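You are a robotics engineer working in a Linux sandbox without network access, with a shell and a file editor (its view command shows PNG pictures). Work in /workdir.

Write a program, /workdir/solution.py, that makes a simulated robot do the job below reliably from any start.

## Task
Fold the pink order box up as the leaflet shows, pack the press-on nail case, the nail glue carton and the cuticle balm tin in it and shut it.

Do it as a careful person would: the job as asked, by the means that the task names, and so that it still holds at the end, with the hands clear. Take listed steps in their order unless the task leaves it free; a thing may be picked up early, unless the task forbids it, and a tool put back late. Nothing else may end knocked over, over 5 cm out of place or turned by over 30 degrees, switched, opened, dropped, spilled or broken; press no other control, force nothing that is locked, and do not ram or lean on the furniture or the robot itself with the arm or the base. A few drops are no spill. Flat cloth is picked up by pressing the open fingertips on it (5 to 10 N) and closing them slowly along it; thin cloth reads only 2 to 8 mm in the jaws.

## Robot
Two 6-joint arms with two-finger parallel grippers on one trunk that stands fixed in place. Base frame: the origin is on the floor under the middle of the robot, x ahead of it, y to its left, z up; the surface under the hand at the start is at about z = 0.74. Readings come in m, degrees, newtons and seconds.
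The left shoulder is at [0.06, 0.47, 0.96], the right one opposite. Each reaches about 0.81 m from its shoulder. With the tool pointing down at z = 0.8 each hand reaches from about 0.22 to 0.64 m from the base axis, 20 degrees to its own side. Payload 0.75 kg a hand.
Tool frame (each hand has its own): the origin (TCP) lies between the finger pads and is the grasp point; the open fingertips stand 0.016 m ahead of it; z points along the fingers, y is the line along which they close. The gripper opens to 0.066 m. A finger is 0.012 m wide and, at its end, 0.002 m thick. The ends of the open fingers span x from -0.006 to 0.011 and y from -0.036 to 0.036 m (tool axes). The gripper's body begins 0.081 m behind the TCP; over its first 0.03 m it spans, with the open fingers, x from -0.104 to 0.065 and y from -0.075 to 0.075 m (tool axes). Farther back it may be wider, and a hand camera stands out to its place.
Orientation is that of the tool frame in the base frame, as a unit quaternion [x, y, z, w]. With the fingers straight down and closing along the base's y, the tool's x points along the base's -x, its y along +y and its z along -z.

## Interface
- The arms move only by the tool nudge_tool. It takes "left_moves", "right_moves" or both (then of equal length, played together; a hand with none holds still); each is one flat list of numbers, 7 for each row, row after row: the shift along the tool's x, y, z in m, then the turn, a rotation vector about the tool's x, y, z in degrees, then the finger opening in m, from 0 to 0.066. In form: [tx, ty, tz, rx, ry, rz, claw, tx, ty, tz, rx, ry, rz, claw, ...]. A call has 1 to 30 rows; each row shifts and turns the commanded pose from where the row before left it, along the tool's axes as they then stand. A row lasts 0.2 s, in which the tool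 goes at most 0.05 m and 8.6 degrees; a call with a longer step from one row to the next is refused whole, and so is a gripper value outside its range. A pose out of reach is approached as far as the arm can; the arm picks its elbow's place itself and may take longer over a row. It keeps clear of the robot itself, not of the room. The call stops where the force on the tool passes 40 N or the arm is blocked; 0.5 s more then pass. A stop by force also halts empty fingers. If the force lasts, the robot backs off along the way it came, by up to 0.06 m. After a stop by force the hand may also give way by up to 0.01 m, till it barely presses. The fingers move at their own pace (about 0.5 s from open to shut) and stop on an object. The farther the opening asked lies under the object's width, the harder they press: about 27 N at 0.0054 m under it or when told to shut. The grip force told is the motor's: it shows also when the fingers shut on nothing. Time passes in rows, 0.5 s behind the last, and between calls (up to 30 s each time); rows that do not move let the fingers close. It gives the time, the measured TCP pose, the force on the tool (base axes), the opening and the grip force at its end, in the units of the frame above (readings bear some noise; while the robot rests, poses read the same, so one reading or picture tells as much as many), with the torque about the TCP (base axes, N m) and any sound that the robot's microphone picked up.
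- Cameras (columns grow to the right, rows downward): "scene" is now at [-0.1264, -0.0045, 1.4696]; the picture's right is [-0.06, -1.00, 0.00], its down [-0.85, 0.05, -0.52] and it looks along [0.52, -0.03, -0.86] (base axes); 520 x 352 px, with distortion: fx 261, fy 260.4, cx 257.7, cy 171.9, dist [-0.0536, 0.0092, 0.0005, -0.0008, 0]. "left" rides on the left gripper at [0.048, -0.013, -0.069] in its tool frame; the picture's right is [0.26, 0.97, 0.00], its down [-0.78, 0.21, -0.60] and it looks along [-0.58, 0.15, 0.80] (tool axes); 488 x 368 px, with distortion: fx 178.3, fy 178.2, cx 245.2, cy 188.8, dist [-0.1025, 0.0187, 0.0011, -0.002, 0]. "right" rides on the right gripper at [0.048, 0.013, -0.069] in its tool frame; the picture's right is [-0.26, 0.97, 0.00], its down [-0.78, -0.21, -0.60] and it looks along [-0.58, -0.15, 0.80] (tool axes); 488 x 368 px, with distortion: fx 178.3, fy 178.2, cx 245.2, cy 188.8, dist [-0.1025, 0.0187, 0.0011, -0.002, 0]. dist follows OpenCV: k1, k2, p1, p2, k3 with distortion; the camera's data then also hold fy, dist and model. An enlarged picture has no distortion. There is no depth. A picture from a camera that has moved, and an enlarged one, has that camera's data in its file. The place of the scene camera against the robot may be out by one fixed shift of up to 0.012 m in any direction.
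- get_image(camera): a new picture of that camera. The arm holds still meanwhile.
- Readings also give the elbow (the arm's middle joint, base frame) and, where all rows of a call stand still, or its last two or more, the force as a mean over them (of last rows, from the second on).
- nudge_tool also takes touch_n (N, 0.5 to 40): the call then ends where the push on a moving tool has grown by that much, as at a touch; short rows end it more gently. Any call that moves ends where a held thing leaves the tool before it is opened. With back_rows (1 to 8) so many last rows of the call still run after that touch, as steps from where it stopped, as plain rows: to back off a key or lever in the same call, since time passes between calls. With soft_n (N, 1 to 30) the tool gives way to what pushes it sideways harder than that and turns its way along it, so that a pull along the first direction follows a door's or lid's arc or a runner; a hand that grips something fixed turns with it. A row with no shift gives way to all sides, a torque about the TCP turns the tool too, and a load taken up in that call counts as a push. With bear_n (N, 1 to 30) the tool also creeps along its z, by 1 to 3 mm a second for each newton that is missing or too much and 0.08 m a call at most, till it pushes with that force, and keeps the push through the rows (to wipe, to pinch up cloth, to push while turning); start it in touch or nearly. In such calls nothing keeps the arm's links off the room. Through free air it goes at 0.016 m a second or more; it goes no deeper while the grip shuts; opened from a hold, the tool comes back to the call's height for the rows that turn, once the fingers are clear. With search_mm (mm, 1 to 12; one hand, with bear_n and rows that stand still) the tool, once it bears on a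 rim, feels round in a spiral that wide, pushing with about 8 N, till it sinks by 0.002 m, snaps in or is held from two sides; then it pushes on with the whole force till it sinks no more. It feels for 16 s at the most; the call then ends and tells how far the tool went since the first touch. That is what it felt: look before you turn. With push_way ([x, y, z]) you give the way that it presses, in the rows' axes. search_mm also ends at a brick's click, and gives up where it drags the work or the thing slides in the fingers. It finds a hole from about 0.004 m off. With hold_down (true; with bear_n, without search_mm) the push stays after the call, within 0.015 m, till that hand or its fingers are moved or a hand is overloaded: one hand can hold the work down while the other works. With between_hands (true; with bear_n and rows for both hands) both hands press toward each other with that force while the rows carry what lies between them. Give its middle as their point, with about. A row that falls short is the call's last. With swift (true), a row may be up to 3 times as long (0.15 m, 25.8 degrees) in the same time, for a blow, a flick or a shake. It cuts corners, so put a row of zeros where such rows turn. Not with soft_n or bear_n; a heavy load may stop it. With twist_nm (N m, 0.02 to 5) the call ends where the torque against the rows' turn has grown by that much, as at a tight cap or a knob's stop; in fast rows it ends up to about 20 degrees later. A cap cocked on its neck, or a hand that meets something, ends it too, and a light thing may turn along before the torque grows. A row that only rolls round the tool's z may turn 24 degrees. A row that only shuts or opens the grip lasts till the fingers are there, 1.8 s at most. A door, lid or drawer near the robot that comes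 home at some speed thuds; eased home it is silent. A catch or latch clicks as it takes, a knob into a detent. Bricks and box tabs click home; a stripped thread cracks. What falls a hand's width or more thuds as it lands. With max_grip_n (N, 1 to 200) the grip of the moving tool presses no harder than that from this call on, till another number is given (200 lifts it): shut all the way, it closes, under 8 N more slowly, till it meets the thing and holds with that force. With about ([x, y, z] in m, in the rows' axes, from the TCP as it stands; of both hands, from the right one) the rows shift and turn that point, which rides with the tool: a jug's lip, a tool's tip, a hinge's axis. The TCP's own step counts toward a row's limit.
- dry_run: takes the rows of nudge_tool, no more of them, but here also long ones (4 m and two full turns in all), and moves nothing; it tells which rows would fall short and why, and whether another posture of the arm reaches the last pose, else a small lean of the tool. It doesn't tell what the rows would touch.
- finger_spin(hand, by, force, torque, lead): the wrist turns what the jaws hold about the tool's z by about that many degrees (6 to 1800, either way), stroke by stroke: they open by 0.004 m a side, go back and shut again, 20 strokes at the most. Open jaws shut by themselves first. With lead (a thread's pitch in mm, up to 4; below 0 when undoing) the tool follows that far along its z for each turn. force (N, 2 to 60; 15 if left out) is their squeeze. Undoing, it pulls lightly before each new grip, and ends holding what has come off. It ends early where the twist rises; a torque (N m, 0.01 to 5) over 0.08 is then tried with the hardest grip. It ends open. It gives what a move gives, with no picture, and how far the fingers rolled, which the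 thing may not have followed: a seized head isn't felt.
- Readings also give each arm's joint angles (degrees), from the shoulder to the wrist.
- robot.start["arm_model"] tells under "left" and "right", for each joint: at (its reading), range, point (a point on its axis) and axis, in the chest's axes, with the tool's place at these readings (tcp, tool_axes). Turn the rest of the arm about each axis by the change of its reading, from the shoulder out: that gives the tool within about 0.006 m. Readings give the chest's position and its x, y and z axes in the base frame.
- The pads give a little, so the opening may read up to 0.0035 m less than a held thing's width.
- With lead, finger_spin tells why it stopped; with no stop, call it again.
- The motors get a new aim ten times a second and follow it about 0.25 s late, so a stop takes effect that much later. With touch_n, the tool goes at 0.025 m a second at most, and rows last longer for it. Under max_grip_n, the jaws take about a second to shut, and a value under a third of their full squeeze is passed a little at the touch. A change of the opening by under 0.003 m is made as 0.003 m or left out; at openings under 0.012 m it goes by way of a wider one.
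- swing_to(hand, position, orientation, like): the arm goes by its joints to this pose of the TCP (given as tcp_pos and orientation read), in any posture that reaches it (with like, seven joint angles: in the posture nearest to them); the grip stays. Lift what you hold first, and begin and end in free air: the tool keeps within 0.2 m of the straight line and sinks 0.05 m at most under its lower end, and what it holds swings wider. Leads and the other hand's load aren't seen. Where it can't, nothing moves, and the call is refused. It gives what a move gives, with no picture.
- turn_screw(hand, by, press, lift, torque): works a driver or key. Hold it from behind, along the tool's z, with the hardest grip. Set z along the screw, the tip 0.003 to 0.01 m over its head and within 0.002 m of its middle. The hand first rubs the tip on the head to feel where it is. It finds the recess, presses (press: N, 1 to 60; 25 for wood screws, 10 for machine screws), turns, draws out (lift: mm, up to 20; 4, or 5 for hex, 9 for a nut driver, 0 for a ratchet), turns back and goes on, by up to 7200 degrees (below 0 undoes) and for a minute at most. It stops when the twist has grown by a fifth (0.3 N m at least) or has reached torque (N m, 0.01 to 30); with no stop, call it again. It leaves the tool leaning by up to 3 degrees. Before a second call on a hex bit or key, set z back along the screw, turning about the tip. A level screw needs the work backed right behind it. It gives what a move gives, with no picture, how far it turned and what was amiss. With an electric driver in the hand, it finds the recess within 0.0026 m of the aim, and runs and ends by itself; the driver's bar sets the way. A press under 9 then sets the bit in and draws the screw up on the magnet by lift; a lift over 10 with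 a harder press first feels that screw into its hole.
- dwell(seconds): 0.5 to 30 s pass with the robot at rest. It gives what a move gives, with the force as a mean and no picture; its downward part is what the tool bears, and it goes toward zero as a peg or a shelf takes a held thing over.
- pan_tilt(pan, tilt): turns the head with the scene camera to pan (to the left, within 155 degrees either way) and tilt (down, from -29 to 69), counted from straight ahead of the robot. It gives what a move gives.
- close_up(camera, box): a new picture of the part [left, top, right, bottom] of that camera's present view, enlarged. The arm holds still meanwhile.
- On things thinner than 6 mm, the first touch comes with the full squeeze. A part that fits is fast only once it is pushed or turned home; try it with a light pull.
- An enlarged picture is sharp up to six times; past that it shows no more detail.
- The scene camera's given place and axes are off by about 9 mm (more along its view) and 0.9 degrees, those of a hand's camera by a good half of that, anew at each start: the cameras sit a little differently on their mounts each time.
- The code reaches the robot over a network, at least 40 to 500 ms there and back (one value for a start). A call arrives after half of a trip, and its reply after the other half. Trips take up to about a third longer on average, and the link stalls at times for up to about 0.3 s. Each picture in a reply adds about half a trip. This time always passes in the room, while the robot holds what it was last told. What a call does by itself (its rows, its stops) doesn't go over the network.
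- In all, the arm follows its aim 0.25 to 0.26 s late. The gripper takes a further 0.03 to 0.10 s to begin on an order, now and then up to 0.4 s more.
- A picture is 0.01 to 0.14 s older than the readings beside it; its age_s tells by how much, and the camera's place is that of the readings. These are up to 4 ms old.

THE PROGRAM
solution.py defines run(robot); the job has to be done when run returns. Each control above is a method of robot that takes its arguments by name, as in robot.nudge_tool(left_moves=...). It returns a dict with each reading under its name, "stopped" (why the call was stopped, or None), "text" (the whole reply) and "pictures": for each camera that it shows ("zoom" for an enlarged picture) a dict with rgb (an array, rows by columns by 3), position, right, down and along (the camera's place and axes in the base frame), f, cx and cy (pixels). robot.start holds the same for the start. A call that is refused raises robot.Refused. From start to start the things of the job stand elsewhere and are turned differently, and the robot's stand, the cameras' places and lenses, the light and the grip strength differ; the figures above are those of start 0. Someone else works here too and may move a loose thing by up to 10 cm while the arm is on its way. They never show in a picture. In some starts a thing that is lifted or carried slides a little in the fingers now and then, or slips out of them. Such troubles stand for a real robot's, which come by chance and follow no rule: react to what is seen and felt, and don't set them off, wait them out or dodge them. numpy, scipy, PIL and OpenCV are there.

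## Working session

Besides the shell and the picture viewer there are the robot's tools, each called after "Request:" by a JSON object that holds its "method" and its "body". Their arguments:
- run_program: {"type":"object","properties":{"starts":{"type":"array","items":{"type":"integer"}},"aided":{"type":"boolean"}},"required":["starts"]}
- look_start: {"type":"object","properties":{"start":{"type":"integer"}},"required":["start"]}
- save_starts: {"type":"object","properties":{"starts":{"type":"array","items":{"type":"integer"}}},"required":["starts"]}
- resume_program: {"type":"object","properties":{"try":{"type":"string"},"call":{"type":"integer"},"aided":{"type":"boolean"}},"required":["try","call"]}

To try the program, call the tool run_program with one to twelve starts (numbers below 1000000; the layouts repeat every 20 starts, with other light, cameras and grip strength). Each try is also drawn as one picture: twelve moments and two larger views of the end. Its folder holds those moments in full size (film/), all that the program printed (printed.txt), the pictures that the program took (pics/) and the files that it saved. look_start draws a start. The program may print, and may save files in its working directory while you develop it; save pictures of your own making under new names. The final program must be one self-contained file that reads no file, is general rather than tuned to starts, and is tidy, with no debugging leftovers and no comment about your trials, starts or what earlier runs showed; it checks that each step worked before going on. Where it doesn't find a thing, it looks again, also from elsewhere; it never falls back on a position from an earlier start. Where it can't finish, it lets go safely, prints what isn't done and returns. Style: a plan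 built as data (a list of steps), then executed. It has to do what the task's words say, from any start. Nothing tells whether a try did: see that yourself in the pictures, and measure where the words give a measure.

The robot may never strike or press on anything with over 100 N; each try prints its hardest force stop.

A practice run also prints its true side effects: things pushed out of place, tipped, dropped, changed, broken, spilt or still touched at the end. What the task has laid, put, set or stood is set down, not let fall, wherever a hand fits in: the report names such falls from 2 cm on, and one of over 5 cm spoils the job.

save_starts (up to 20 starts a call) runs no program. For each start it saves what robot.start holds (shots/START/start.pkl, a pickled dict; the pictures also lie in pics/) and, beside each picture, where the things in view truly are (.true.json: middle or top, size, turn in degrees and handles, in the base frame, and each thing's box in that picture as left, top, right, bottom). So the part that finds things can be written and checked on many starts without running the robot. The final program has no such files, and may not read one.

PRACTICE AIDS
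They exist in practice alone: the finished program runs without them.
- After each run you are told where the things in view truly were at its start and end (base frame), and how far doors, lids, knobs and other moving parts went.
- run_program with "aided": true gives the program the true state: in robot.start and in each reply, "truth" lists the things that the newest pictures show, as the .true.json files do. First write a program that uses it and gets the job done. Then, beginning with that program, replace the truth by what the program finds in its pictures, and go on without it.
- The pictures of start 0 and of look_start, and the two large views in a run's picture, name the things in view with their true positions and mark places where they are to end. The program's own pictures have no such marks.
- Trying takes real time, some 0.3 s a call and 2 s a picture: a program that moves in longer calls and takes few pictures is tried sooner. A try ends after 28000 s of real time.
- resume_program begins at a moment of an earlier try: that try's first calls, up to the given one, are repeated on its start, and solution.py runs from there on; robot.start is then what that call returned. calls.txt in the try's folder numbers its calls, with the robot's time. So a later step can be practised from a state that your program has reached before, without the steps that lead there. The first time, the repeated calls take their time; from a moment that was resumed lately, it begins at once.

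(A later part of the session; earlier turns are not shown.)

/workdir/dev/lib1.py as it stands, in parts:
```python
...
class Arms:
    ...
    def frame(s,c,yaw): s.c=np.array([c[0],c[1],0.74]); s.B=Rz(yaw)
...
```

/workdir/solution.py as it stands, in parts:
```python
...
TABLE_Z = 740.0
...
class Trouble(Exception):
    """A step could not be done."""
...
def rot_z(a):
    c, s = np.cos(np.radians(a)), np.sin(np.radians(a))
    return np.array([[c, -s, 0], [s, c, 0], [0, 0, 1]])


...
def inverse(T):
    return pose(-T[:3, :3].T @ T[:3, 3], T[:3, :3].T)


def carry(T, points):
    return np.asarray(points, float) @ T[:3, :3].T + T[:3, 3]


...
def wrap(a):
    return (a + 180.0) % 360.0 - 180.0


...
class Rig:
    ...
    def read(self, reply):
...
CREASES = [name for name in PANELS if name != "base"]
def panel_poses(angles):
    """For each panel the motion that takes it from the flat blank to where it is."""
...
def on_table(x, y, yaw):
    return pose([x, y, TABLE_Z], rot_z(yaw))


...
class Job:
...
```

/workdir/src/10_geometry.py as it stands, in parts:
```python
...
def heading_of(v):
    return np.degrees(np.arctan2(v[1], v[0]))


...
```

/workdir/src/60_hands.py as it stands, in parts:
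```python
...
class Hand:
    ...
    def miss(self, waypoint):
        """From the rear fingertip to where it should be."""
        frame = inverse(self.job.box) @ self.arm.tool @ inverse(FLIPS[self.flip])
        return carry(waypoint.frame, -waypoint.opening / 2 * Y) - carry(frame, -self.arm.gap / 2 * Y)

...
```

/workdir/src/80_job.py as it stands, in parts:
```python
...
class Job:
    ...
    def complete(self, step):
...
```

```bash
cd /workdir && cat ld.py tp.py dev/debug.py; ls
```

```text
import glob,json,pickle,sys,time
import numpy as np
from PIL import Image
def load(upto=99):
    g={'__name__':'sol'}
    for f in sorted(glob.glob('/workdir/src/*.py')):
        if int(f.split('/')[-1][:2])<=upto: exec(compile(open(f).read(),f,'exec'),g)
    return g
globals().update({k:v for k,v in load().items() if not k.startswith('__')})
np.set_printoptions(precision=1,suppress=True,linewidth=170)
def picfile(f):
    d=json.load(open(f[:-4]+'.json')); d['rgb']=np.array(Image.open(f).convert('RGB')); return Picture(d)
def overlay(pic,fit,k=2):
    im=cv2.resize(pic.rgb,None,fx=k,fy=k,interpolation=cv2.INTER_CUBIC); E=fit.edges(pic,fit.state[None],np.arange(len(EDGE_POINT)))
    off=np.where(E.backed,0,np.where(E.band,-E.half,E.half)); uv=pic.project(E.point+off[...,None]*E.across)[0][0]
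    for p,u,b in zip(uv,E.usable[0],E.backed[0]):
        if u: cv2.circle(im,tuple(int(round(c*8)) for c in (p+.5)*k-.5),12,(0,255,0) if not b else (0,80,255),-1,cv2.LINE_AA,3)
    return im
def sheet(ims,cols,f='/workdir/v/a.png'):
    h=max(i.shape[0] for i in ims); w=max(i.shape[1] for i in ims); ims=[np.pad(i,((0,h-i.shape[0]),(0,w-i.shape[1]),(0,0))) for i in ims]
    while len(ims)%cols: ims.append(ims[0]*0)
    Image.fromarray(np.vstack([np.hstack(ims[i:i+cols]) for i in range(0,len(ims),cols)]).astype(np.uint8)).save(f)
"""offline planner test: python3 tp.py starts..."""
from ld import *
import ld
G=ld.load(); globals().update({k:v for k,v in G.items() if not k.startswith('__')})
class R:
    Refused=KeyError
def sim(n):
    st=pickle.load(open(f'shots/{n}/start.pkl','rb')); T={t['name']:t for t in json.load(open(f'shots/{n}/pics/000_scene.true.json'))['things']}
    r=R(); r.start=st; job=Job(r); p=Picture(st['pictures']['scene']); job.place,_=find_flat_blank(p)
    rough=[match_article(p,a,np.array([480.,0]),480,8,3.) for a in ARTICLES]; job.found={a.name:f for a,f in zip(ARTICLES,rough)}
    job.ground.survey(p,job.place,job.angles,[f.place[:2] for f in rough])
    g=job.ground; dark=cv2.dilate((p.top_view(g.XS,g.YS,TABLE_Z).mean(2)<45).astype(np.uint8),np.ones((7,7)))>0
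    packed=set(); out=[f'{n}: {job.place}']
    def arts(job): return [Pack(job,a) for a in ARTICLES if a.name not in packed][:1]
    for step in PLAN:
        moved=False; line=[]; t0=time.time()
        for _ in range(step.rounds):
            tasks=(arts if 'pack' in step.goal else step.tasks)(job)
            if not tasks: break
            options=[Options(t) for t in tasks]; ch=[o.choose(job.place) for o in options]; k=int(np.argmax([min(c.margin,9) for c in ch])); c=ch[k]
            if c.margin<(3 if moved else 9):
                tr=better_station(job,options,max(c.margin+2,0))
                if tr: job.place=tr.route[-1]; moved=True; line.append(f'({c.margin:.0f})>>{tr.arm.name[0]}{job.place.round().astype(int)}'); continue
                line.append('NOMOVE')
            moved=False; line.append(f"{''.join(w[0] for w in tasks[k].name.split())}:{c.worker.name[0].upper()}{c.style}{c.margin:.0f}".replace(' ','')); job.angles.update(tasks[k].outcome); packed.add(tasks[k].name)
        out.append(' '.join(line)+' %.0fs'%(time.time()-t0))
    print(' | '.join(out),flush=True)
for n in sys.argv[1:]: sim(int(n))

# ---- development aids
import pickle, base64, zlib
DEBUG = True
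np.set_printoptions(precision=2, suppress=True, linewidth=170)
class Spy:
    def __init__(self, robot, n=0):
        self._r, self.n, self.start, self.Refused, self.truth = robot, n, robot.start, robot.Refused, {}; self.said = {}
    def __getattr__(self, name):
        f = getattr(self._r, name)
        def call(**kw):
            r = f(**kw); self.n += 1
            for t in r.get('truth', []) if r.get('pictures') else []: self.truth[t['name']] = dict(t, n=self.n)
            extra = [l for l in r['text'].split('\n') if not l.startswith(('left_', 'right_', 'chest', 'head', 'time_s', 'taken', 'stops so far', 'hardest press')) and 'joints allow' not in l]
            if extra and name not in ('close_up', 'get_image'): print('   #', self.n, extra)
            return r
        return call
    def told(self):
        out = []
        for k, t in self.truth.items():
            if t['n'] != self.n: continue
            if k == 'pink order box':
                v = f"box {t['centre']} {t['yaw']} tilt {t['tilt']}"
                if v != self.said.get(k): out.append(v); self.said[k] = v
            elif 'now' in t and abs(t['now'] - self.said.get(k, 0)) > 0.5: out.append(f"{k[15:]} {t['now']}"); self.said[k] = t['now']
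        return '; '.join(out)
def checkpoint(job, label):
    robot = job.rig.robot; job.rig.robot = None; reply = job.rig.reply; job.rig.reply = None
    open(f'ck_{robot.n}.pkl', 'wb').write(pickle.dumps(flat(job)))
    job.rig.robot = robot; job.rig.reply = reply
    print('CHECKPOINT', label, 'call', robot.n)
def flat(o):
    if type(o).__module__ not in ('builtins', 'numpy') and hasattr(o, '__dict__'): return ('@', type(o).__name__, flat(o.__dict__))
    if isinstance(o, dict): return {k: flat(v) for k, v in o.items()}
    if isinstance(o, list): return [flat(v) for v in o]
    return o
def unflat(o):
    if isinstance(o, tuple) and len(o) == 3 and isinstance(o[0], str) and o[0] == '@':
        x = object.__new__(globals()[o[1]]); x.__dict__.update(unflat(o[2])); return x
    if isinstance(o, dict): return {k: unflat(v) for k, v in o.items()}
    if isinstance(o, list): return [unflat(v) for v in o]
    return o
def restore(robot):
    job = unflat(pickle.loads(zlib.decompress(base64.b64decode(SAVED))))
    job.rig.robot = Spy(robot, SAVED_CALL); job.rig.reply = robot.start
    for a in job.rig.arms.values():
        if not hasattr(a, 'push'): a.push = np.zeros(3)
        if not hasattr(a, 'tip'): a.tip = np.array([4.0, 0, 15])
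        if a.sag[2] < 0: a.sag = JOINT_SAG.copy()
    return job
def tipoff(side, o): return np.array([4, side * (o / 2 + 0.6), 15.5])
class X:
    def __init__(s, job): s.job = job; s.rig = job.rig; s.side = {'left': 0, 'right': 0}; s.R = {}
    def T(s, h, P, R=None, side=None, o=None):
        a = s.rig.arms[h]; o = a.opening if o is None else o
        R = s.R[h] = (inverse(s.job.box) @ a.target)[:3, :3] if R is None else R
        if side == 'low': side = -1 if R[2, 1] > 0 else 1
        if side is not None: s.side[h] = side
        return s.job.box @ pose(np.array(P, float) - R @ tipoff(s.side[h], o), R)
    def tell(s, h, P=None):
        a = s.rig.arms[h]; M = inverse(s.job.box) @ a.tool; B = s.job.box[:3, :3]
        print(h[0], '' if P is None else np.round(P, 1), 'is', carry(M, tipoff(s.side[h], a.gap)).round(1), 'rot', (B.T @ turn_of(a.tool[:3, :3] @ a.target[:3, :3].T)).round(1), 'F', (B.T @ a.force).round(1), 'gap %.1f' % a.gap)
    def hop(s, h, P, R=None, side=None, o=None):
        s.job.hop(h, s.T(h, P, R, side, o), o); s.tell(h, P)
    def go(s, h, P, R=None, side=None, o=None, speed=60, settle=0, quiet=0, F=None, **kw):
        if F is not None: kw['push'] = s.job.box[:3, :3] @ np.array(F, float)
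        s.rig.move(h, [s.T(h, P, R, side, o)], o, speed=speed, **kw)
        if settle: s.rig.settle(h)
        if not quiet: s.tell(h, P)
    def see(s, cam='scene', pts=None):
        if cam == 'scene': p = s.job.zoom_on(carry(s.job.box, pts if pts is not None else [(x, y, z) for x in (-130, 130) for y in (-130, 130) for z in (0, 50)]))
        else: p = s.job.hand_picture(cam)
        print('   SEE', s.rig.robot.n, cam, s.rig.robot.told()); return p

def jac(a, q):
    T = a.fk(q); J = []
    for e in np.eye(6):
        D = a.fk(q + 0.01 * e); J.append(np.r_[(D[:3, 3] - T[:3, 3]) / 1000, np.radians(turn_of(D[:3, :3] @ T[:3, :3].T))] / np.radians(0.01))
    return np.array(J).T
def torques(a): return jac(a, a.q).T @ np.r_[a.force, a.moment]
TRUE_PTS = {'front': ('front wall', (0, -66.6), (0, -90.1)), 'top': ('wall top', (0, -113.6), (0, -117.1)), 'inner': ('inner wall', (0, -120.4), (0, -143.6)),
            'back': ('back wall', (0, 66.6), (0, 90.2)), 'lid': ('lid', (0, 113.7), (0, 175.2)), 'flap': ('lid flap', (0, 236.5), (0, 255.7))}
for _h, _s in (('left', -1), ('right', 1)):
    TRUE_PTS.update({_h + ' side': (_h + ' side', (_s * 81.5, 0), (_s * 105.1, 0)), _h + ' front ear': (_h + ' front ear', (_s * 105.8, -63.2), (_s * 105, -92.5)),
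                     _h + ' back ear': (_h + ' back ear', (_s * 105.8, 63.2), (_s * 105, 89.8)), _h + ' wing': (_h + ' lid wing', (_s * 77, 175.3), None)})
def true_state(truth, n=None, angles=None):
    """place (truth frame) and angles from the newest truth"""
    angles = dict(angles or {}); P, W = [], []
    for k, (nm, piv, cen) in TRUE_PTS.items():
        t = truth.get('pink order box ' + nm)
        if t and (n is None or t['n'] == n): angles[k] = t['now']
    poses = panel_poses(angles)
    for k, (nm, piv, cen) in TRUE_PTS.items():
        t = truth.get('pink order box ' + nm)
        if t and (n is None or t['n'] == n):
            P.append(carry(poses[k], [*piv, 1.5])); W.append(t['pivot'])
            if cen: P.append(carry(poses[k], [*cen, 1.5])); W.append(t['centre'])
    if len(P) < 4: return None, angles
    P, W = np.array(P)[:, :2], np.array(W)[:, :2] * 1000
    p, w = P - P.mean(0), W - W.mean(0)
    yaw = np.degrees(np.arctan2(np.sum(p[:, 0] * w[:, 1] - p[:, 1] * w[:, 0]), np.sum(p * w)))
    return np.r_[W.mean(0) - rot_z(yaw)[:2, :2] @ P.mean(0), yaw], angles
def sync(job):
    r = job.rig.robot; place, job.angles = true_state(r.truth, r.n, job.angles)
    if place is None: return
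    if not hasattr(job, 'D'): job.D = job.box @ inverse(on_table(*place)); print('D', job.place - place)
    B = job.D @ on_table(*place); new = np.r_[B[:2, 3], np.degrees(np.arctan2(B[1, 0], B[0, 0]))]
    new[2] = job.place[2] + wrap(new[2] - job.place[2])
    print('   moved', carry(inverse(job.box), B[:3, 3])[:2].round(1), round(new[2] - job.place[2], 1), 'now', new.round(1)); job.place = new
def AT(job, P, R, side, o):
    return job.box @ pose(np.array(P, float) - R @ lowtip(R, side, o), R)
def lowtip(R, side, o): return np.array([4 - np.clip(R[2, 0] * 100, -5, 5), side * (o / 2 + 0.6), 15.5])
def best_spin(job, h, poses):
    """poses: list of (P, R at spin variant 0 [tool +y from A to B], o); returns flip"""
    a = job.rig.arms[h]; sc = []
    for flip in (0, 1):
        Ts = [AT(job, P, R @ rot_z(180 * flip), 1 if flip else -1, o) for P, R, o in poses]
        sc.append((min(a.slack(a.joints_for(T)) for T in Ts), min(plate_gap(carry(T, hand_points(p[2]))) for T, p in zip(Ts, poses)), min(carry(T, GRIPPER_BODY)[:, 2].min() for T in Ts) - TABLE_Z))
    return int(np.argmax([min(s[0], s[1], s[2] - 20) for s in sc]))
def jaws(heading, roll=0.0, pitch=0.0):
    """tool +y (A to B) along heading, fingers down; roll lifts B"""
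    return rot_z(heading) @ rot_y(-roll) @ rot_x(pitch) @ np.array([[0, 1, 0], [1, 0, 0], [0, 0, -1.0]])
class Op:
    def __init__(s, job, h, poses, flip=None):
        s.job, s.h, s.a, s.rig = job, h, job.rig.arms[h], job.rig
        f = best_spin(job, h, poses); s.flip = f if flip is None else flip; s.side = 1 if s.flip else -1
    def T(s, P, R, o): return AT(s.job, P, R @ rot_z(180 * s.flip), s.side, o)
    def tell(s, tag=''):
        a = s.a; M = inverse(s.job.box) @ a.tool; B = s.job.box[:3, :3]
        s.at = carry(M, lowtip(M, s.side, a.gap))
        if tag: print(' ', tag, s.at.round(1), 'err', (B.T @ (a.tool[:3, 3] - a.target[:3, 3])).round(1), 'F', (B.T @ a.force).round(0), 'gap %.1f' % a.gap)
    def hop(s, P, R, o): s.job.hop(s.h, s.T(P, R, o), o); s.rig.settle(s.h); s.tell()
    def go(s, poses, F=None, speed=60, tag='', settle=0, **kw):
        """poses (P, R, o[, told opening])"""
        a = s.a; track = []; goal, push, op = a.goal, a.push, a.opening
        for k, p in enumerate(poses):
            f = p[3] if len(p) > 3 and np.ndim(p[3]) else F; told = p[-1] if np.ndim(p[-1]) == 0 else p[2]
            t = s.rig.track(s.h, [s.T(*p[:3])], None, speed, push=None if f is None else s.job.box[:3, :3] @ np.array(f, float))
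            track += [(q, a.opening + (told - a.opening) * (j + 1) / len(t), f) for j, (q, _, f) in enumerate(t)]
            a.goal, a.opening, a.push = track[-1]
        a.goal, a.push, a.opening = goal, push, op
        a.tip = tipoff(s.side, poses[0][2])
        ok = s.rig.play({s.h: track}, **kw)
        if settle: s.rig.settle(s.h)
        s.tell(tag); return ok
def look(job, cam='scene', update=True):
    X(job).see(cam, [(x, y, z) for x in (-130, 130) for y in (-130, 260) for z in (0, 150)])
    if update: sync(job)
def drag_flat(job, h, at, heading, places, force=12):
    a = job.rig.arms[h]; R = jaws(heading); P = np.r_[at, 3.0] - 33 * R[:, 1]
    op = Op(job, h, [(P, R, 66)]); op.hop(P + [0, 0, 60], R, 66); op.go([(P + [0, 0, 8], R, 66)], settle=1)
    op.go([(P, R, 66)], F=[0, 0, -force], speed=30, tag='down')
    local = inverse(job.box) @ a.target
    job.rig.move(h, [on_table(*p) @ local for p in places], speed=60, rest=1); job.place = np.array(places[-1], float); op.tell('dragged')
    op.go([(P, R, 66)], F=[0, 0, 0]); op.go([(P + [0, 0, 60], R, 66)])
def pick(job, h, maker, pitches=(0, 8, -8, 15, -15, 22, -22)):
    a = job.rig.arms[h]; best = None
    for pitch in pitches:
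        for flip in (0, 1):
            poses = maker(pitch); Ts = [AT(job, P, R @ rot_z(180 * flip), 1 if flip else -1, o) for P, R, o in poses]
            qs = np.array([a.joints_for(T) for T in Ts])
            sc = (min(a.slack(q) for q in qs), min(plate_gap(carry(T, hand_points(p[2]))) for T, p in zip(Ts, poses)) - 10, min(carry(T, GRIPPER_BODY)[:, 2].min() for T in Ts) - TABLE_Z - 15)
            v = min(*sc, 8) - abs(pitch) * 0.2 - 1e-3 * np.abs(qs[:, 5]).max()
            if best is None or v > best[0]: best = (v, pitch, flip, sc)
    print('   pick', best[1:3], np.round(best[3])); return best[1:3]
def radial(job, h, P):
    d = carry(job.box, P) - job.rig.arms[h].shoulder; return np.degrees(np.arctan2(d[1], d[0])) - job.place[2]
def hold(job, h, at, tilt, force=18, daz=0, spin=0):
    x = X(job); P = np.r_[at, 3.0]; R = aim(radial(job, h, P) + daz, tilt, spin); a = job.rig.arms[h]; a.tip = np.array([4.0, 0, 15])
    job.hop(h, AT(job, P + [0, 0, 70], R, 0, 0), 0.0); job.rig.move(h, [AT(job, P + [0, 0, 8], R, 0, 0)]); job.rig.settle(h)
    job.rig.move(h, [AT(job, P, R, 0, 0)], speed=30, push=[0, 0, -force], rest=1); x.tell(h)
def unhold(job, h, up=70):
    a = job.rig.arms[h]; T = a.target
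    job.rig.move(h, [T], push=[0, 0, 0]); job.rig.move(h, [pose([0, 0, up]) @ T])

UP = np.array([0, 0, 1.0])
def cs(a): return np.cos(np.radians(a)), np.sin(np.radians(a))
def away(job, h): job.hop(h, PARK[h], 66.); job.rig.anchor(h)
def carry_box(job, h, sx, places):
    heading = 90 - 90 * sx; lean = 90 - job.angles['left side' if sx < 0 else 'right side']
    mid = np.array([sx * (81.5 + 22 * np.tan(np.radians(lean))), 0, 23.0]); P = lambda o: mid - jaws(heading, -lean)[:, 1] * (o / 2 + 0.6)
    pitch, flip = pick(job, h, lambda p: [(P(36), jaws(heading, -lean, p), 36)]); R = jaws(heading, -lean, pitch)
< truncated lines 233-555 >
..., 145], [14, 2.4, 2.4, 10]); lean = min(roll + 5.7, 90 - e)
    return carry(M, [x, 237., -0.5]) - s * np.array([0, sin(lean), cos(lean)]), jaws(-90, roll, pitch), 66., M[:3, 2] * np.interp(e, [60, 140], [0, 1.])
def tuck_way(e, f, x, pitch, s=34., r=25.):
    b = back_for(e); M = panel_poses({'back': b, 'lid': e - b, 'flap': f}); B = carry(M['lid'], [x, 237 - s, -0.5]); A = carry(M['flap'], [x, 236.5 + r, -0.5])
    d = A - B; return B, jaws(-90, np.degrees(np.arctan2(d[2], -d[1])), pitch), np.linalg.norm(d) - 1.2, M['lid'][:3, 2] * 1.
def tuck_plan(job, x, p):
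    e0 = job.angles['back'] + job.angles['lid']; f0 = job.angles['flap']
    one = [over_way(e, x, p) for e in np.linspace(e0, 150, 16)]
    two = [tuck_way(e, f, x, p) for e, f in zip(np.linspace(151, 158, 8), np.linspace(f0 - 8, 108, 8))]
    three = [tuck_way(e, 108, x, p) for e in (160, 162, 164, 166)]
    four = [(tuck_way(e, 108, x, p)[0], jaws(-90, roll, p), o, -F * UP) for e, roll, o, F in ((167, -20, 40, 1), (168, -10, 48, 1), (170, 0, 52, 1), (173, 6, 52, 2), (176, 8, 52, 2), (180, 8, 52, 3))]
    return one, two, three, four
def tuck(job, h, x=0., hold=True):
    g = 'left' if h == 'right' else 'right'
    p, f, W = choose_work(job, h, lambda p: [w[:3] for part in tuck_plan(job, x, p) for w in part[::2]])
    one, two, three, four = tuck_plan(job, x, p)
    a = job.rig.arms[g]; job.rig.move(g, [a.target], push=[0, 0, 0]); job.rig.move(g, [pose([0, 0, 110]) @ a.target])
    if hold: hold_at(job, g, top_hold(job, g, W, [{'back': back_for(e), 'lid': e - back_for(e), 'flap': fl} for e, fl in ((130, 58), (140, 58), (150, 58), (154, 80), (158, 105))]), 8)
    else: away(job, g)
    hand = Hand(job, h, f, None); w = one[0]; hand.hop((w[0] + [0, 20, 90], *w[1:3])); hand.go([(w[0] + [0, 14, 0], *w[1:3])], settle=True)
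    def run(ws, tag, speed=50):
        hand.go(ws, speed=speed, rest=2); print(tag, 'err', (hand.tip - ws[-1][0]).round(1), 'gap', hand.arm.gap, job.rig.reply[h + '_grasp_force']); look(job, 'scene', False)
    run(one[:6], 'a'); run(one[6:11], 'b')
    run(one[11:], 'c'); checkpoint(job, 'over')
    run(two[:4], 'd', 25); run(two[4:], 'e', 25); run(three, 'f', 25)
    T = job.rig.robot.truth; assert T['pink order box lid flap']['now'] > 88
    run(four[:3], 'g', 25); run(four[3:], 'h', 25); w = four[-1]
    run([(*w[:3], -8 * UP)], 'press'); hand.go([w[:3]]); run([(w[0] + 40 * UP, *w[1:3])], 'off'); job.rig.dwell(60); look(job)
an1.py
an2.py
an3.py
an4.py
an5.py
an6.py
build.py
carve.py
dev
e.py
e_front.py
geo.py
ld.py
maps.py
mont.py
pics
pnp.pkl
q.py
q2.py
rect.py
runs
shots
solution.py
src
start0
t.py
top.py
tops.py
tp.py
util.py
v
```

```bash
cd /workdir && cat > dbg.py <<'EOF'


# ---- development aids (never part of the final program)
import pickle, base64, zlib, time
np.set_printoptions(precision=1, suppress=True, linewidth=170)
TRUE_PTS = {'front': ('front wall', (0, -66.6), (0, -90.1)), 'top': ('wall top', (0, -113.6), (0, -117.1)), 'inner': ('inner wall', (0, -120.4), (0, -143.6)),
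            'back': ('back wall', (0, 66.6), (0, 90.2)), 'lid': ('lid', (0, 113.7), (0, 175.2)), 'flap': ('lid flap', (0, 236.5), (0, 255.7))}
for _h, _s in (('left', -1), ('right', 1)):
    TRUE_PTS.update({_h + ' side': (_h + ' side', (_s * 81.5, 0), (_s * 105.1, 0)), _h + ' front ear': (_h + ' front ear', (_s * 105.8, -63.2), (_s * 105, -92.5)),
                     _h + ' back ear': (_h + ' back ear', (_s * 105.8, 63.2), (_s * 105, 89.8)), _h + ' wing': (_h + ' lid wing', (_s * 77, 175.3), None)})
def short(name): return ''.join(w[0] for w in name.split()) if ' ' in name else name
def true_state(truth, angles):
    angles = dict(angles); P, W = [], []
    for k, (nm, piv, cen) in TRUE_PTS.items():
        t = truth.get('pink order box ' + nm)
        if t: angles[k] = t['now']
    poses = panel_poses(angles)
    for k, (nm, piv, cen) in TRUE_PTS.items():
        t = truth.get('pink order box ' + nm)
        if t:
            P.append(carry(poses[k], [*piv, 1.5])); W.append(t['pivot'])
            if cen: P.append(carry(poses[k], [*cen, 1.5])); W.append(t['centre'])
    if len(P) < 4: return None, angles
    P, W = np.array(P)[:, :2], np.array(W)[:, :2] * 1000
    p, w = P - P.mean(0), W - W.mean(0)
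    yaw = np.degrees(np.arctan2(np.sum(p[:, 0] * w[:, 1] - p[:, 1] * w[:, 0]), np.sum(p * w)))
    return np.r_[W.mean(0) - rot_z(yaw)[:2, :2] @ P.mean(0), yaw], angles
class Spy:
    def __init__(self, robot, n=0):
        self._r, self.n, self.start, self.Refused, self.truth, self.t, self.pics = robot, n, robot.start, robot.Refused, {}, 0, 0
    def __getattr__(self, name):
        f = getattr(self._r, name)
        def call(**kw):
            r = f(**kw); self.n += 1; self.t = r.get('time_s', self.t)
            if 'time_s' in r: self.reply = r
            if r.get('pictures'):
                self.pics += 1
                if 'scene' in kw.get('camera', ''): self.truth = {}
                self.truth.update({t['name']: t for t in r.get('truth', [])})
            extra = [l for l in r['text'].split('\n') if not l.startswith(('left_', 'right_', 'chest', 'head', 'time_s', 'taken', 'stops so far', 'hardest press')) and 'joints allow' not in l]
            if extra and name not in ('close_up', 'get_image'): print('   #', self.n, extra)
            return r
        return call
def patch(cls, name):
    def deco(new):
        old = getattr(cls, name)
        setattr(cls, name, lambda self, *a, **k: new(old, self, *a, **k))
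    return deco
def checkpoint(job):
    s = {k: v for k, v in vars(job).items() if k not in ('robot', 'rig', 'ground', 'overview', 'found', 'busy', 'said', 'D')}
    s['arms'] = {n: vars(a) for n, a in job.rig.arms.items()}; s['clicks'] = job.rig.clicks; s['step'] = STEP[0]
    s['ground'] = {k: v.astype(np.float16) if v.dtype.kind == 'f' else v for k, v in vars(job.ground).items()}
    s['overview'] = {k: v for k, v in vars(job.overview).items() if k not in ('rgb', 'free')}
    s['found'] = {k: tuple(v) for k, v in job.found.items()}; s['D'] = getattr(job, 'D', None)
    open(f'ck_{job.robot.n}.pkl', 'wb').write(zlib.compress(pickle.dumps(s)))
def restore(robot):
    s = pickle.loads(zlib.decompress(base64.b64decode(SAVED))); job = Job(Spy(robot, SAVED_CALL))
    for n, v in s.pop('arms').items(): vars(job.rig.arms[n]).update(v)
    job.rig.clicks = s.pop('clicks'); STEP[0] = s.pop('step')
    vars(job.ground).update({k: v.astype(float) if v.dtype.kind == 'f' else v for k, v in s.pop('ground').items()})
    job.overview = object.__new__(Picture); vars(job.overview).update(s.pop('overview'))
    job.found = {k: Found(*v) for k, v in s.pop('found').items()}; vars(job).update(s)
    return job
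STEP, FITS = [0], []
@patch(BoxFit, 'run')
def _(old, self, *a, **k):
    FITS.append(self); return old(self, *a, **k)
@patch(Job, 'observe')
def _(old, job, chains=(), *a, **k):
    del FITS[:]
    try: moved = old(job, chains, *a, **k)
    except Trouble: print('  SEE failed', job.robot.n, [round(f.support, 2) for f in FITS]); raise
    place, true = true_state(job.robot.truth, job.angles); names = [n for c in chains for n in c]; line = ''
    if place is not None:
        if getattr(job, 'D', None) is None: job.D = job.box @ inverse(on_table(place)); print('  D', job.place - place)
        E = inverse(job.D @ on_table(place)) @ job.box; e = np.r_[E[:2, 3], heading_of(E[:, 0])]
        if np.abs(e).max() > 1.5 or VERBOSE: line = f' err {e}'
        names += [n for n in CREASES if n not in names and abs(true[n] - job.angles[n]) > 5]
    sup = [round(float(f.support), 2) for f in FITS]
    if names or line or moved > 4 or min(sup) < 0.65 or VERBOSE:
        print(f'  see {job.robot.n} {sup} mv {moved:.0f}{line}', ' '.join(f'{short(n)} {job.angles[n]:.0f}' + (f'/{true[n]:.0f}' if place is not None else '') for n in names))
    return moved
@patch(Job, 'advance')
def _(old, job, tasks, *a):
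    if job.robot.n > STOP_CALL: raise Trouble('debug stop')
    checkpoint(job); job.t0 = time.process_time(); job.ck = job.robot.n
    return old(job, tasks, *a)
@patch(Job, 'perform')
def _(old, job, task, c):
    hold = '' if c.hold is None else f' hold {c.hold.frame[:3, 3].round()} lean {np.degrees(np.arccos(-c.hold.frame[2, 2])):.0f}'
    print(f'@{job.ck} t{job.robot.t:.0f} {task.name}: {c.worker.name[0].upper()}{c.style}{c.flip} m{c.margin:.0f}{hold} cpu {time.process_time() - job.t0:.0f}')
    return old(job, task, c)
@patch(Job, 'transfer')
def _(old, job, t):
    print(f'@{job.ck} t{job.robot.t:.0f} move {t.arm.name[0].upper()} {job.place.round()} > {t.route[5].round()} > {t.route[-1].round()} cpu {time.process_time() - job.t0:.0f}')
    return old(job, t)
@patch(Job, 'locate')
def _(old, job, article):
    f = old(job, article); t = next((v for k, v in job.robot.truth.items() if article.name in k), None); line = ''
    if t and getattr(job, 'D', None) is not None:
        p = carry(job.D, np.array(t['centre']) * 1000); line = f' err {f.place[:2] - p[:2]} yaw {wrap(2 * (f.place[2] - t["yaw"])) / 2:.0f} z {p[2] - TABLE_Z:.0f}'
    print(f'  {short(article.name)} {f.place.round()} in box {carry(inverse(job.box), np.r_[f.place[:2], 0])[:2]} fl {f.floor} sc {f.score:.2f}{line}')
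    return f
@patch(Hand, 'take')
def _(old, hand, *a):
    old(hand, *a)
    if VERBOSE: print('   take', round(hand.arm.gap, 1))
@patch(Hand, 'go')
def _(old, hand, *w, **k):
    old(hand, *w, **k)
    if VERBOSE > 1: print('   go', hand.rig.robot.n, hand.arm.name[0], w[-1].frame[:3, 3], 'miss', hand.miss(w[-1]), 'push', w[-1].push, 'gap %.1f' % hand.arm.gap)
_calibrate = calibrate
def calibrate(arms, place, scene, rim, views):
    r = _calibrate(arms, place, scene, rim, views)
    print('  cal', r[0], 'worst %.2f' % r[2], len(rim.points), [len(v.rim.points) for v in views])
    return r
def run(robot):
    job = restore(robot) if SAVED else Job(Spy(robot))
    try:
        if not SAVED and not any(job.calibrate() for _ in range(3)): raise Trouble('calibration')
        EXTRA(job)
        while STEP[0] < STOP_STEP:
            job.complete(PLAN[STEP[0]]); STEP[0] += 1
        checkpoint(job); print('END', job.robot.n, 'pics', job.robot.pics, 't', job.robot.t)
    except Trouble as trouble:
        print('STOPPED', trouble, 'step', STEP[0], 'call', job.robot.n)
def EXTRA(job): pass
EOF
cat > mk.py <<'EOF'
"""mk.py [final] [from=RUN:CALL] [steps=N] [calls=N] [v=N] [x=file]"""
import glob, sys, base64
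opt = dict(a.split('=') if '=' in a else (a, 1) for a in sys.argv[1:])
text = '\n\n'.join(open(f).read() for f in sorted(glob.glob('/workdir/src/*.py')))
if 'final' not in opt:
    saved, call = None, 0
    if 'from' in opt:
        run, call = opt['from'].split(':'); saved = base64.b64encode(open(glob.glob(f'/workdir/runs/{run}*/**/ck_{call}.pkl', recursive=True)[0], 'rb').read()).decode()
    text += open('/workdir/dbg.py').read()
    text += f"SAVED, SAVED_CALL, STOP_STEP, STOP_CALL, VERBOSE = {saved!r}, {call}, {opt.get('steps', 8)}, {opt.get('calls', 99999)}, {opt.get('v', 0)}\n"
    if 'x' in opt: text += open(opt['x']).read()
open('/workdir/solution.py', 'w').write(text); compile(text, 's', 'exec'); print(len(text.split('\n')), 'lines')
EOF
python3 mk.py steps=2 v=1; ls runs/068_start5 | head
```

```text
2159 lines
calls.txt
ck_569.pkl
ck_575.pkl
film
film.png
pics
printed.txt
solution.py
```

Request:
{"method": "run_program", "body": {"starts": [5], "aided": true}}

```text
start 5: the program ran to its end; ended at 1050 s after 419 calls; force stops 0; side effects: none; picture: runs/069_start5/film.png
truly, at the start (base frame, m): pink order box middle [0.327, -0.139, 0.741], turned -146.0 degrees; press-on nail case middle [0.509, -0.004, 0.756], turned -132.0 degrees; pink order box inside top [0.328, -0.14, 0.743], turned -146.0 degrees; nail glue carton middle [0.45, 0.05, 0.756], turned -132.0 degrees; cuticle balm tin middle [0.394, 0.1, 0.756], turned -132.0 degrees; pink order box left front ear middle [0.362, -0.003, 0.741], turned to -0.0 degrees (shut 90.0, open 0.0); order board middle [0.45, 0.05, 0.744], turned -132.0 degrees; pink order box back wall middle [0.378, -0.214, 0.741], turned to -0.0 degrees (shut 90.0, open 0.0); pink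 order box right side middle [0.24, -0.198, 0.741], turned to -0.0 degrees (shut 90.0, open 0.0); pink order box front wall middle [0.276, -0.064, 0.741], turned to -0.0 degrees (shut 90.0, open 0.0); pink order box inner wall middle [0.246, -0.02, 0.741], turned to 0.0 degrees (shut 90.0, open 0.0); pink order box left side middle [0.414, -0.08, 0.741], turned to -0.0 degrees (shut 90.0, open 0.0); pink order box wall top middle [0.261, -0.042, 0.741], turned to -0.0 degrees (shut 90.0, open 0.0); pink order box right back ear middle [0.29, -0.272, 0.741], turned to 0.0 degrees (shut 90.0, open 0.0); pink order box right front ear middle [0.188, -0.121, 0.741], turned to -0.0 degrees (shut 90.0, open 0.0); pink order box left back ear middle [0.464, -0.154, 0.741], turned to 0.0 degrees (shut 90.0, open 0.0)
truly, at the end (base frame, m): pink order box middle [0.339, -0.11, 0.742], turned -116.0 degrees; press-on nail case middle [0.509, -0.004, 0.756], turned -132.0 degrees; pink order box inside top [0.34, -0.11, 0.743], turned -116.0 degrees; nail glue carton middle [0.45, 0.05, 0.756], turned -132.0 degrees; cuticle balm tin middle [0.394, 0.1, 0.756], turned -132.0 degrees; pink order box right side middle [0.303, -0.184, 0.766], turned to 87.5 degrees (shut 90.0, open 0.0); pink order box right back ear middle [0.371, -0.187, 0.767], turned to 90.2 degrees (shut 90.0, open 0.0); pink order box right lid wing middle [0.458, -0.272, 0.742], turned to 0.1 degrees (shut 90.0, open 0.0); pink order box right front ear middle [0.258, -0.13, 0.766], turned to 88.8 degrees (shut 90.0, open 0.0); order box leaflet middle [0.623, -0.416, 0.873], turned -135.0 degrees; pink order box back wall middle [0.42, -0.149, 0.742], turned to -1.4 degrees (shut 90.0, open 0.0); pink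 order box lid middle [0.497, -0.185, 0.741], turned to 1.0 degrees (shut 90.0, open 0.0); pink order box left back ear middle [0.42, -0.087, 0.767], turned to 89.1 degrees (shut 90.0, open 0.0); pink order box front wall middle [0.257, -0.071, 0.742], turned to 0.7 degrees (shut 90.0, open 0.0); pink order box lid flap middle [0.569, -0.22, 0.742], turned to 0.0 degrees (shut 90.0, open 0.0); pink order box wall top middle [0.233, -0.059, 0.742], turned to -0.2 degrees (shut 90.0, open 0.0)
truly, parts that move: pink order box left front ear turns from 90 (shut) to 0 (open) degrees: -0 at the start, -27.9 to 157.7 on the way, 89.5 at the end; pink order box back wall turns from 90 (shut) to 0 (open) degrees: -0 at the start, -3 to 0.1 on the way, -1.4 at the end; pink order box right side turns from 90 (shut) to 0 (open) degrees: -0 at the start, -0 to 147.6 on the way, 87.5 at the end; pink order box front wall turns from 90 (shut) to 0 (open) degrees: -0 at the start, -0.5 to 0.7 on the way, 0.7 at the end; pink order box inner wall turns from 90 (shut) to 0 (open) degrees: 0 at the start, 0 to 0.6 on the way, 0.2 at the end; pink order box left side turns from 90 (shut) to 0 (open) degrees: -0 at the start, -0 to 146.5 on the way, 88.1 at the end; pink order box wall top turns from 90 (shut) to 0 (open) degrees: -0 at the start, -0.2 to 0.4 on the way, -0.2 at the end; pink order box right back ear turns from 90 (shut) to 0 (open) degrees: 0 at the start, -32.5 to 157.2 on the way, 90.2 at the end
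  0.1] ls 1/0 lfe 1/1 lbe 3/0
@118 t286 left side: L(24, -35)1 m22 hold [30. 48.  3.] lean 14 cpu 5
  see 120 [0.97] mv 1 err [ 0.1 -0.1 -0. ] 
  see 127 [0.98] mv 1 err [ 0.1 -0.1 -0. ] 
left side: the left finger slipped or stuck
  see 151 [0.97] mv 9 err [ 0.3 -0.4 -0. ] ls 1/0 lfe 0/0 lbe 3/0
@151 t357 left side: R(-16, 35)1 m16 hold [ 30. -48.   3.] lean 24 cpu 5
  see 154 [0.96] mv 0 err [ 0.3 -0.2  0. ] 
  see 160 [0.98] mv 1 err [ 0.4 -0.2  0.1] 
left side: the right finger slipped or stuck
  see 178 [0.96] mv 32 err [ 0.5 -0.3  0. ] ls 1/0 lfe 1/1 lbe 3/0
@178 t422 left side: R(0, 35)1 m15 hold [  0. -24.   3.] lean 39 cpu 5
  see 181 [0.97] mv 0 err [ 0.4 -0.1  0.1] 
  see 187 [0.94] mv 1 err [ 0.6 -0.2  0.1] 
  see 202 [0.91] mv 11 err [-0.2  0.1  0.1] ls 17/18
  see 232 [0.88] mv 9 err [-0.7  0.3 -0.1] ls 88/87 lfe -15/-15 lbe -14/-13
@232 t550 move R [ 311. -155. -160.] > [ 335. -147. -138.] > [ 359. -139. -116.] cpu 4
  see 235 [0.93] mv 0 err [-1.   0.3 -0.2] 
   take 1.8
  see 249 [0.86] mv 1 err [ 0.3 -0.   0.1] 
@249 t589 right side: R(0, 35)0 m21 hold [-30. -48.   3.] lean 24 cpu 2
  see 252 [0.96] mv 0 err [ 0.4 -0.4  0.1] 
  see 260 [0.89] mv 0 err [ 0.4 -0.8  0.1] 
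  see 275 [0.72] mv 18 err [ 0.9 -2.3  0.1] rs 13/13
  see 302 [0.75] mv 16 err [0.6 0.4 0.1] rs 88/88 rfe -17/-16 rbe -16/-16
@302 t710 left back ear: R(0,)0 m14 hold [ -50. -145.    3.] lean 14 cpu 2
  see 305 [0.76] mv 2 err [ 1.2 -1.   0.3] 
  see 310 [0.76] mv 0 err [ 1.4 -1.2  0.4] 
   take 1.8
  see 326 [0.82] mv 9 err [ 0.5 -0.2  0.1] ls 88/88 lbe 87/89
@326 t788 right back ear: R(0,)0 m21 hold [ -50. -145.    3.] lean 14 cpu 1
  see 329 [0.82] mv 1 err [ 0.9 -0.7  0.2] 
  see 333 [0.82] mv 1 err [ 1.  -0.4  0.3] 
   take 1.8
  see 350 [0.83] mv 3 err [0.6 0.1 0.1] rs 88/88 rbe 90/90
@350 t861 right front ear: R(0,)1 m11 hold [ -50. -145.    3.] lean 24 cpu 1
  see 352 [0.84] mv 1 err [ 0.9 -0.4  0.2] 
  see 361 [0.85] mv 1 err [ 1.4 -0.5  0.4] 
   take 1.8
  see 377 [0.82] mv 5 err [0.4 0.2 0.1] rs 87/88 rfe 91/89
@377 t936 move R [ 365. -145. -112.] > [ 349. -129. -114.] > [ 333. -113. -116.] cpu 3
  see 381 [0.83] mv 1 err [0.5 0.6 0. ] 
   take 1.8
  see 392 [0.82] mv 2 err [0.2 0.9 0.1] 
@392 t973 left front ear: L(0,)0 m15 hold [ 50. 150.   3.] lean 0 cpu 0
  see 394 [0.82] mv 0 err [-0.   0.9  0.1] 
  see 403 [0.85] mv 1 err [-0.1  1.   0.1] top -6/-0
   take 1.8
  see 419 [0.83] mv 2 err [-0.3  1.2 -0. ] ls 89/89 lfe 92/92 top -6/-0
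END 419 pics 57 t 1050.0
```

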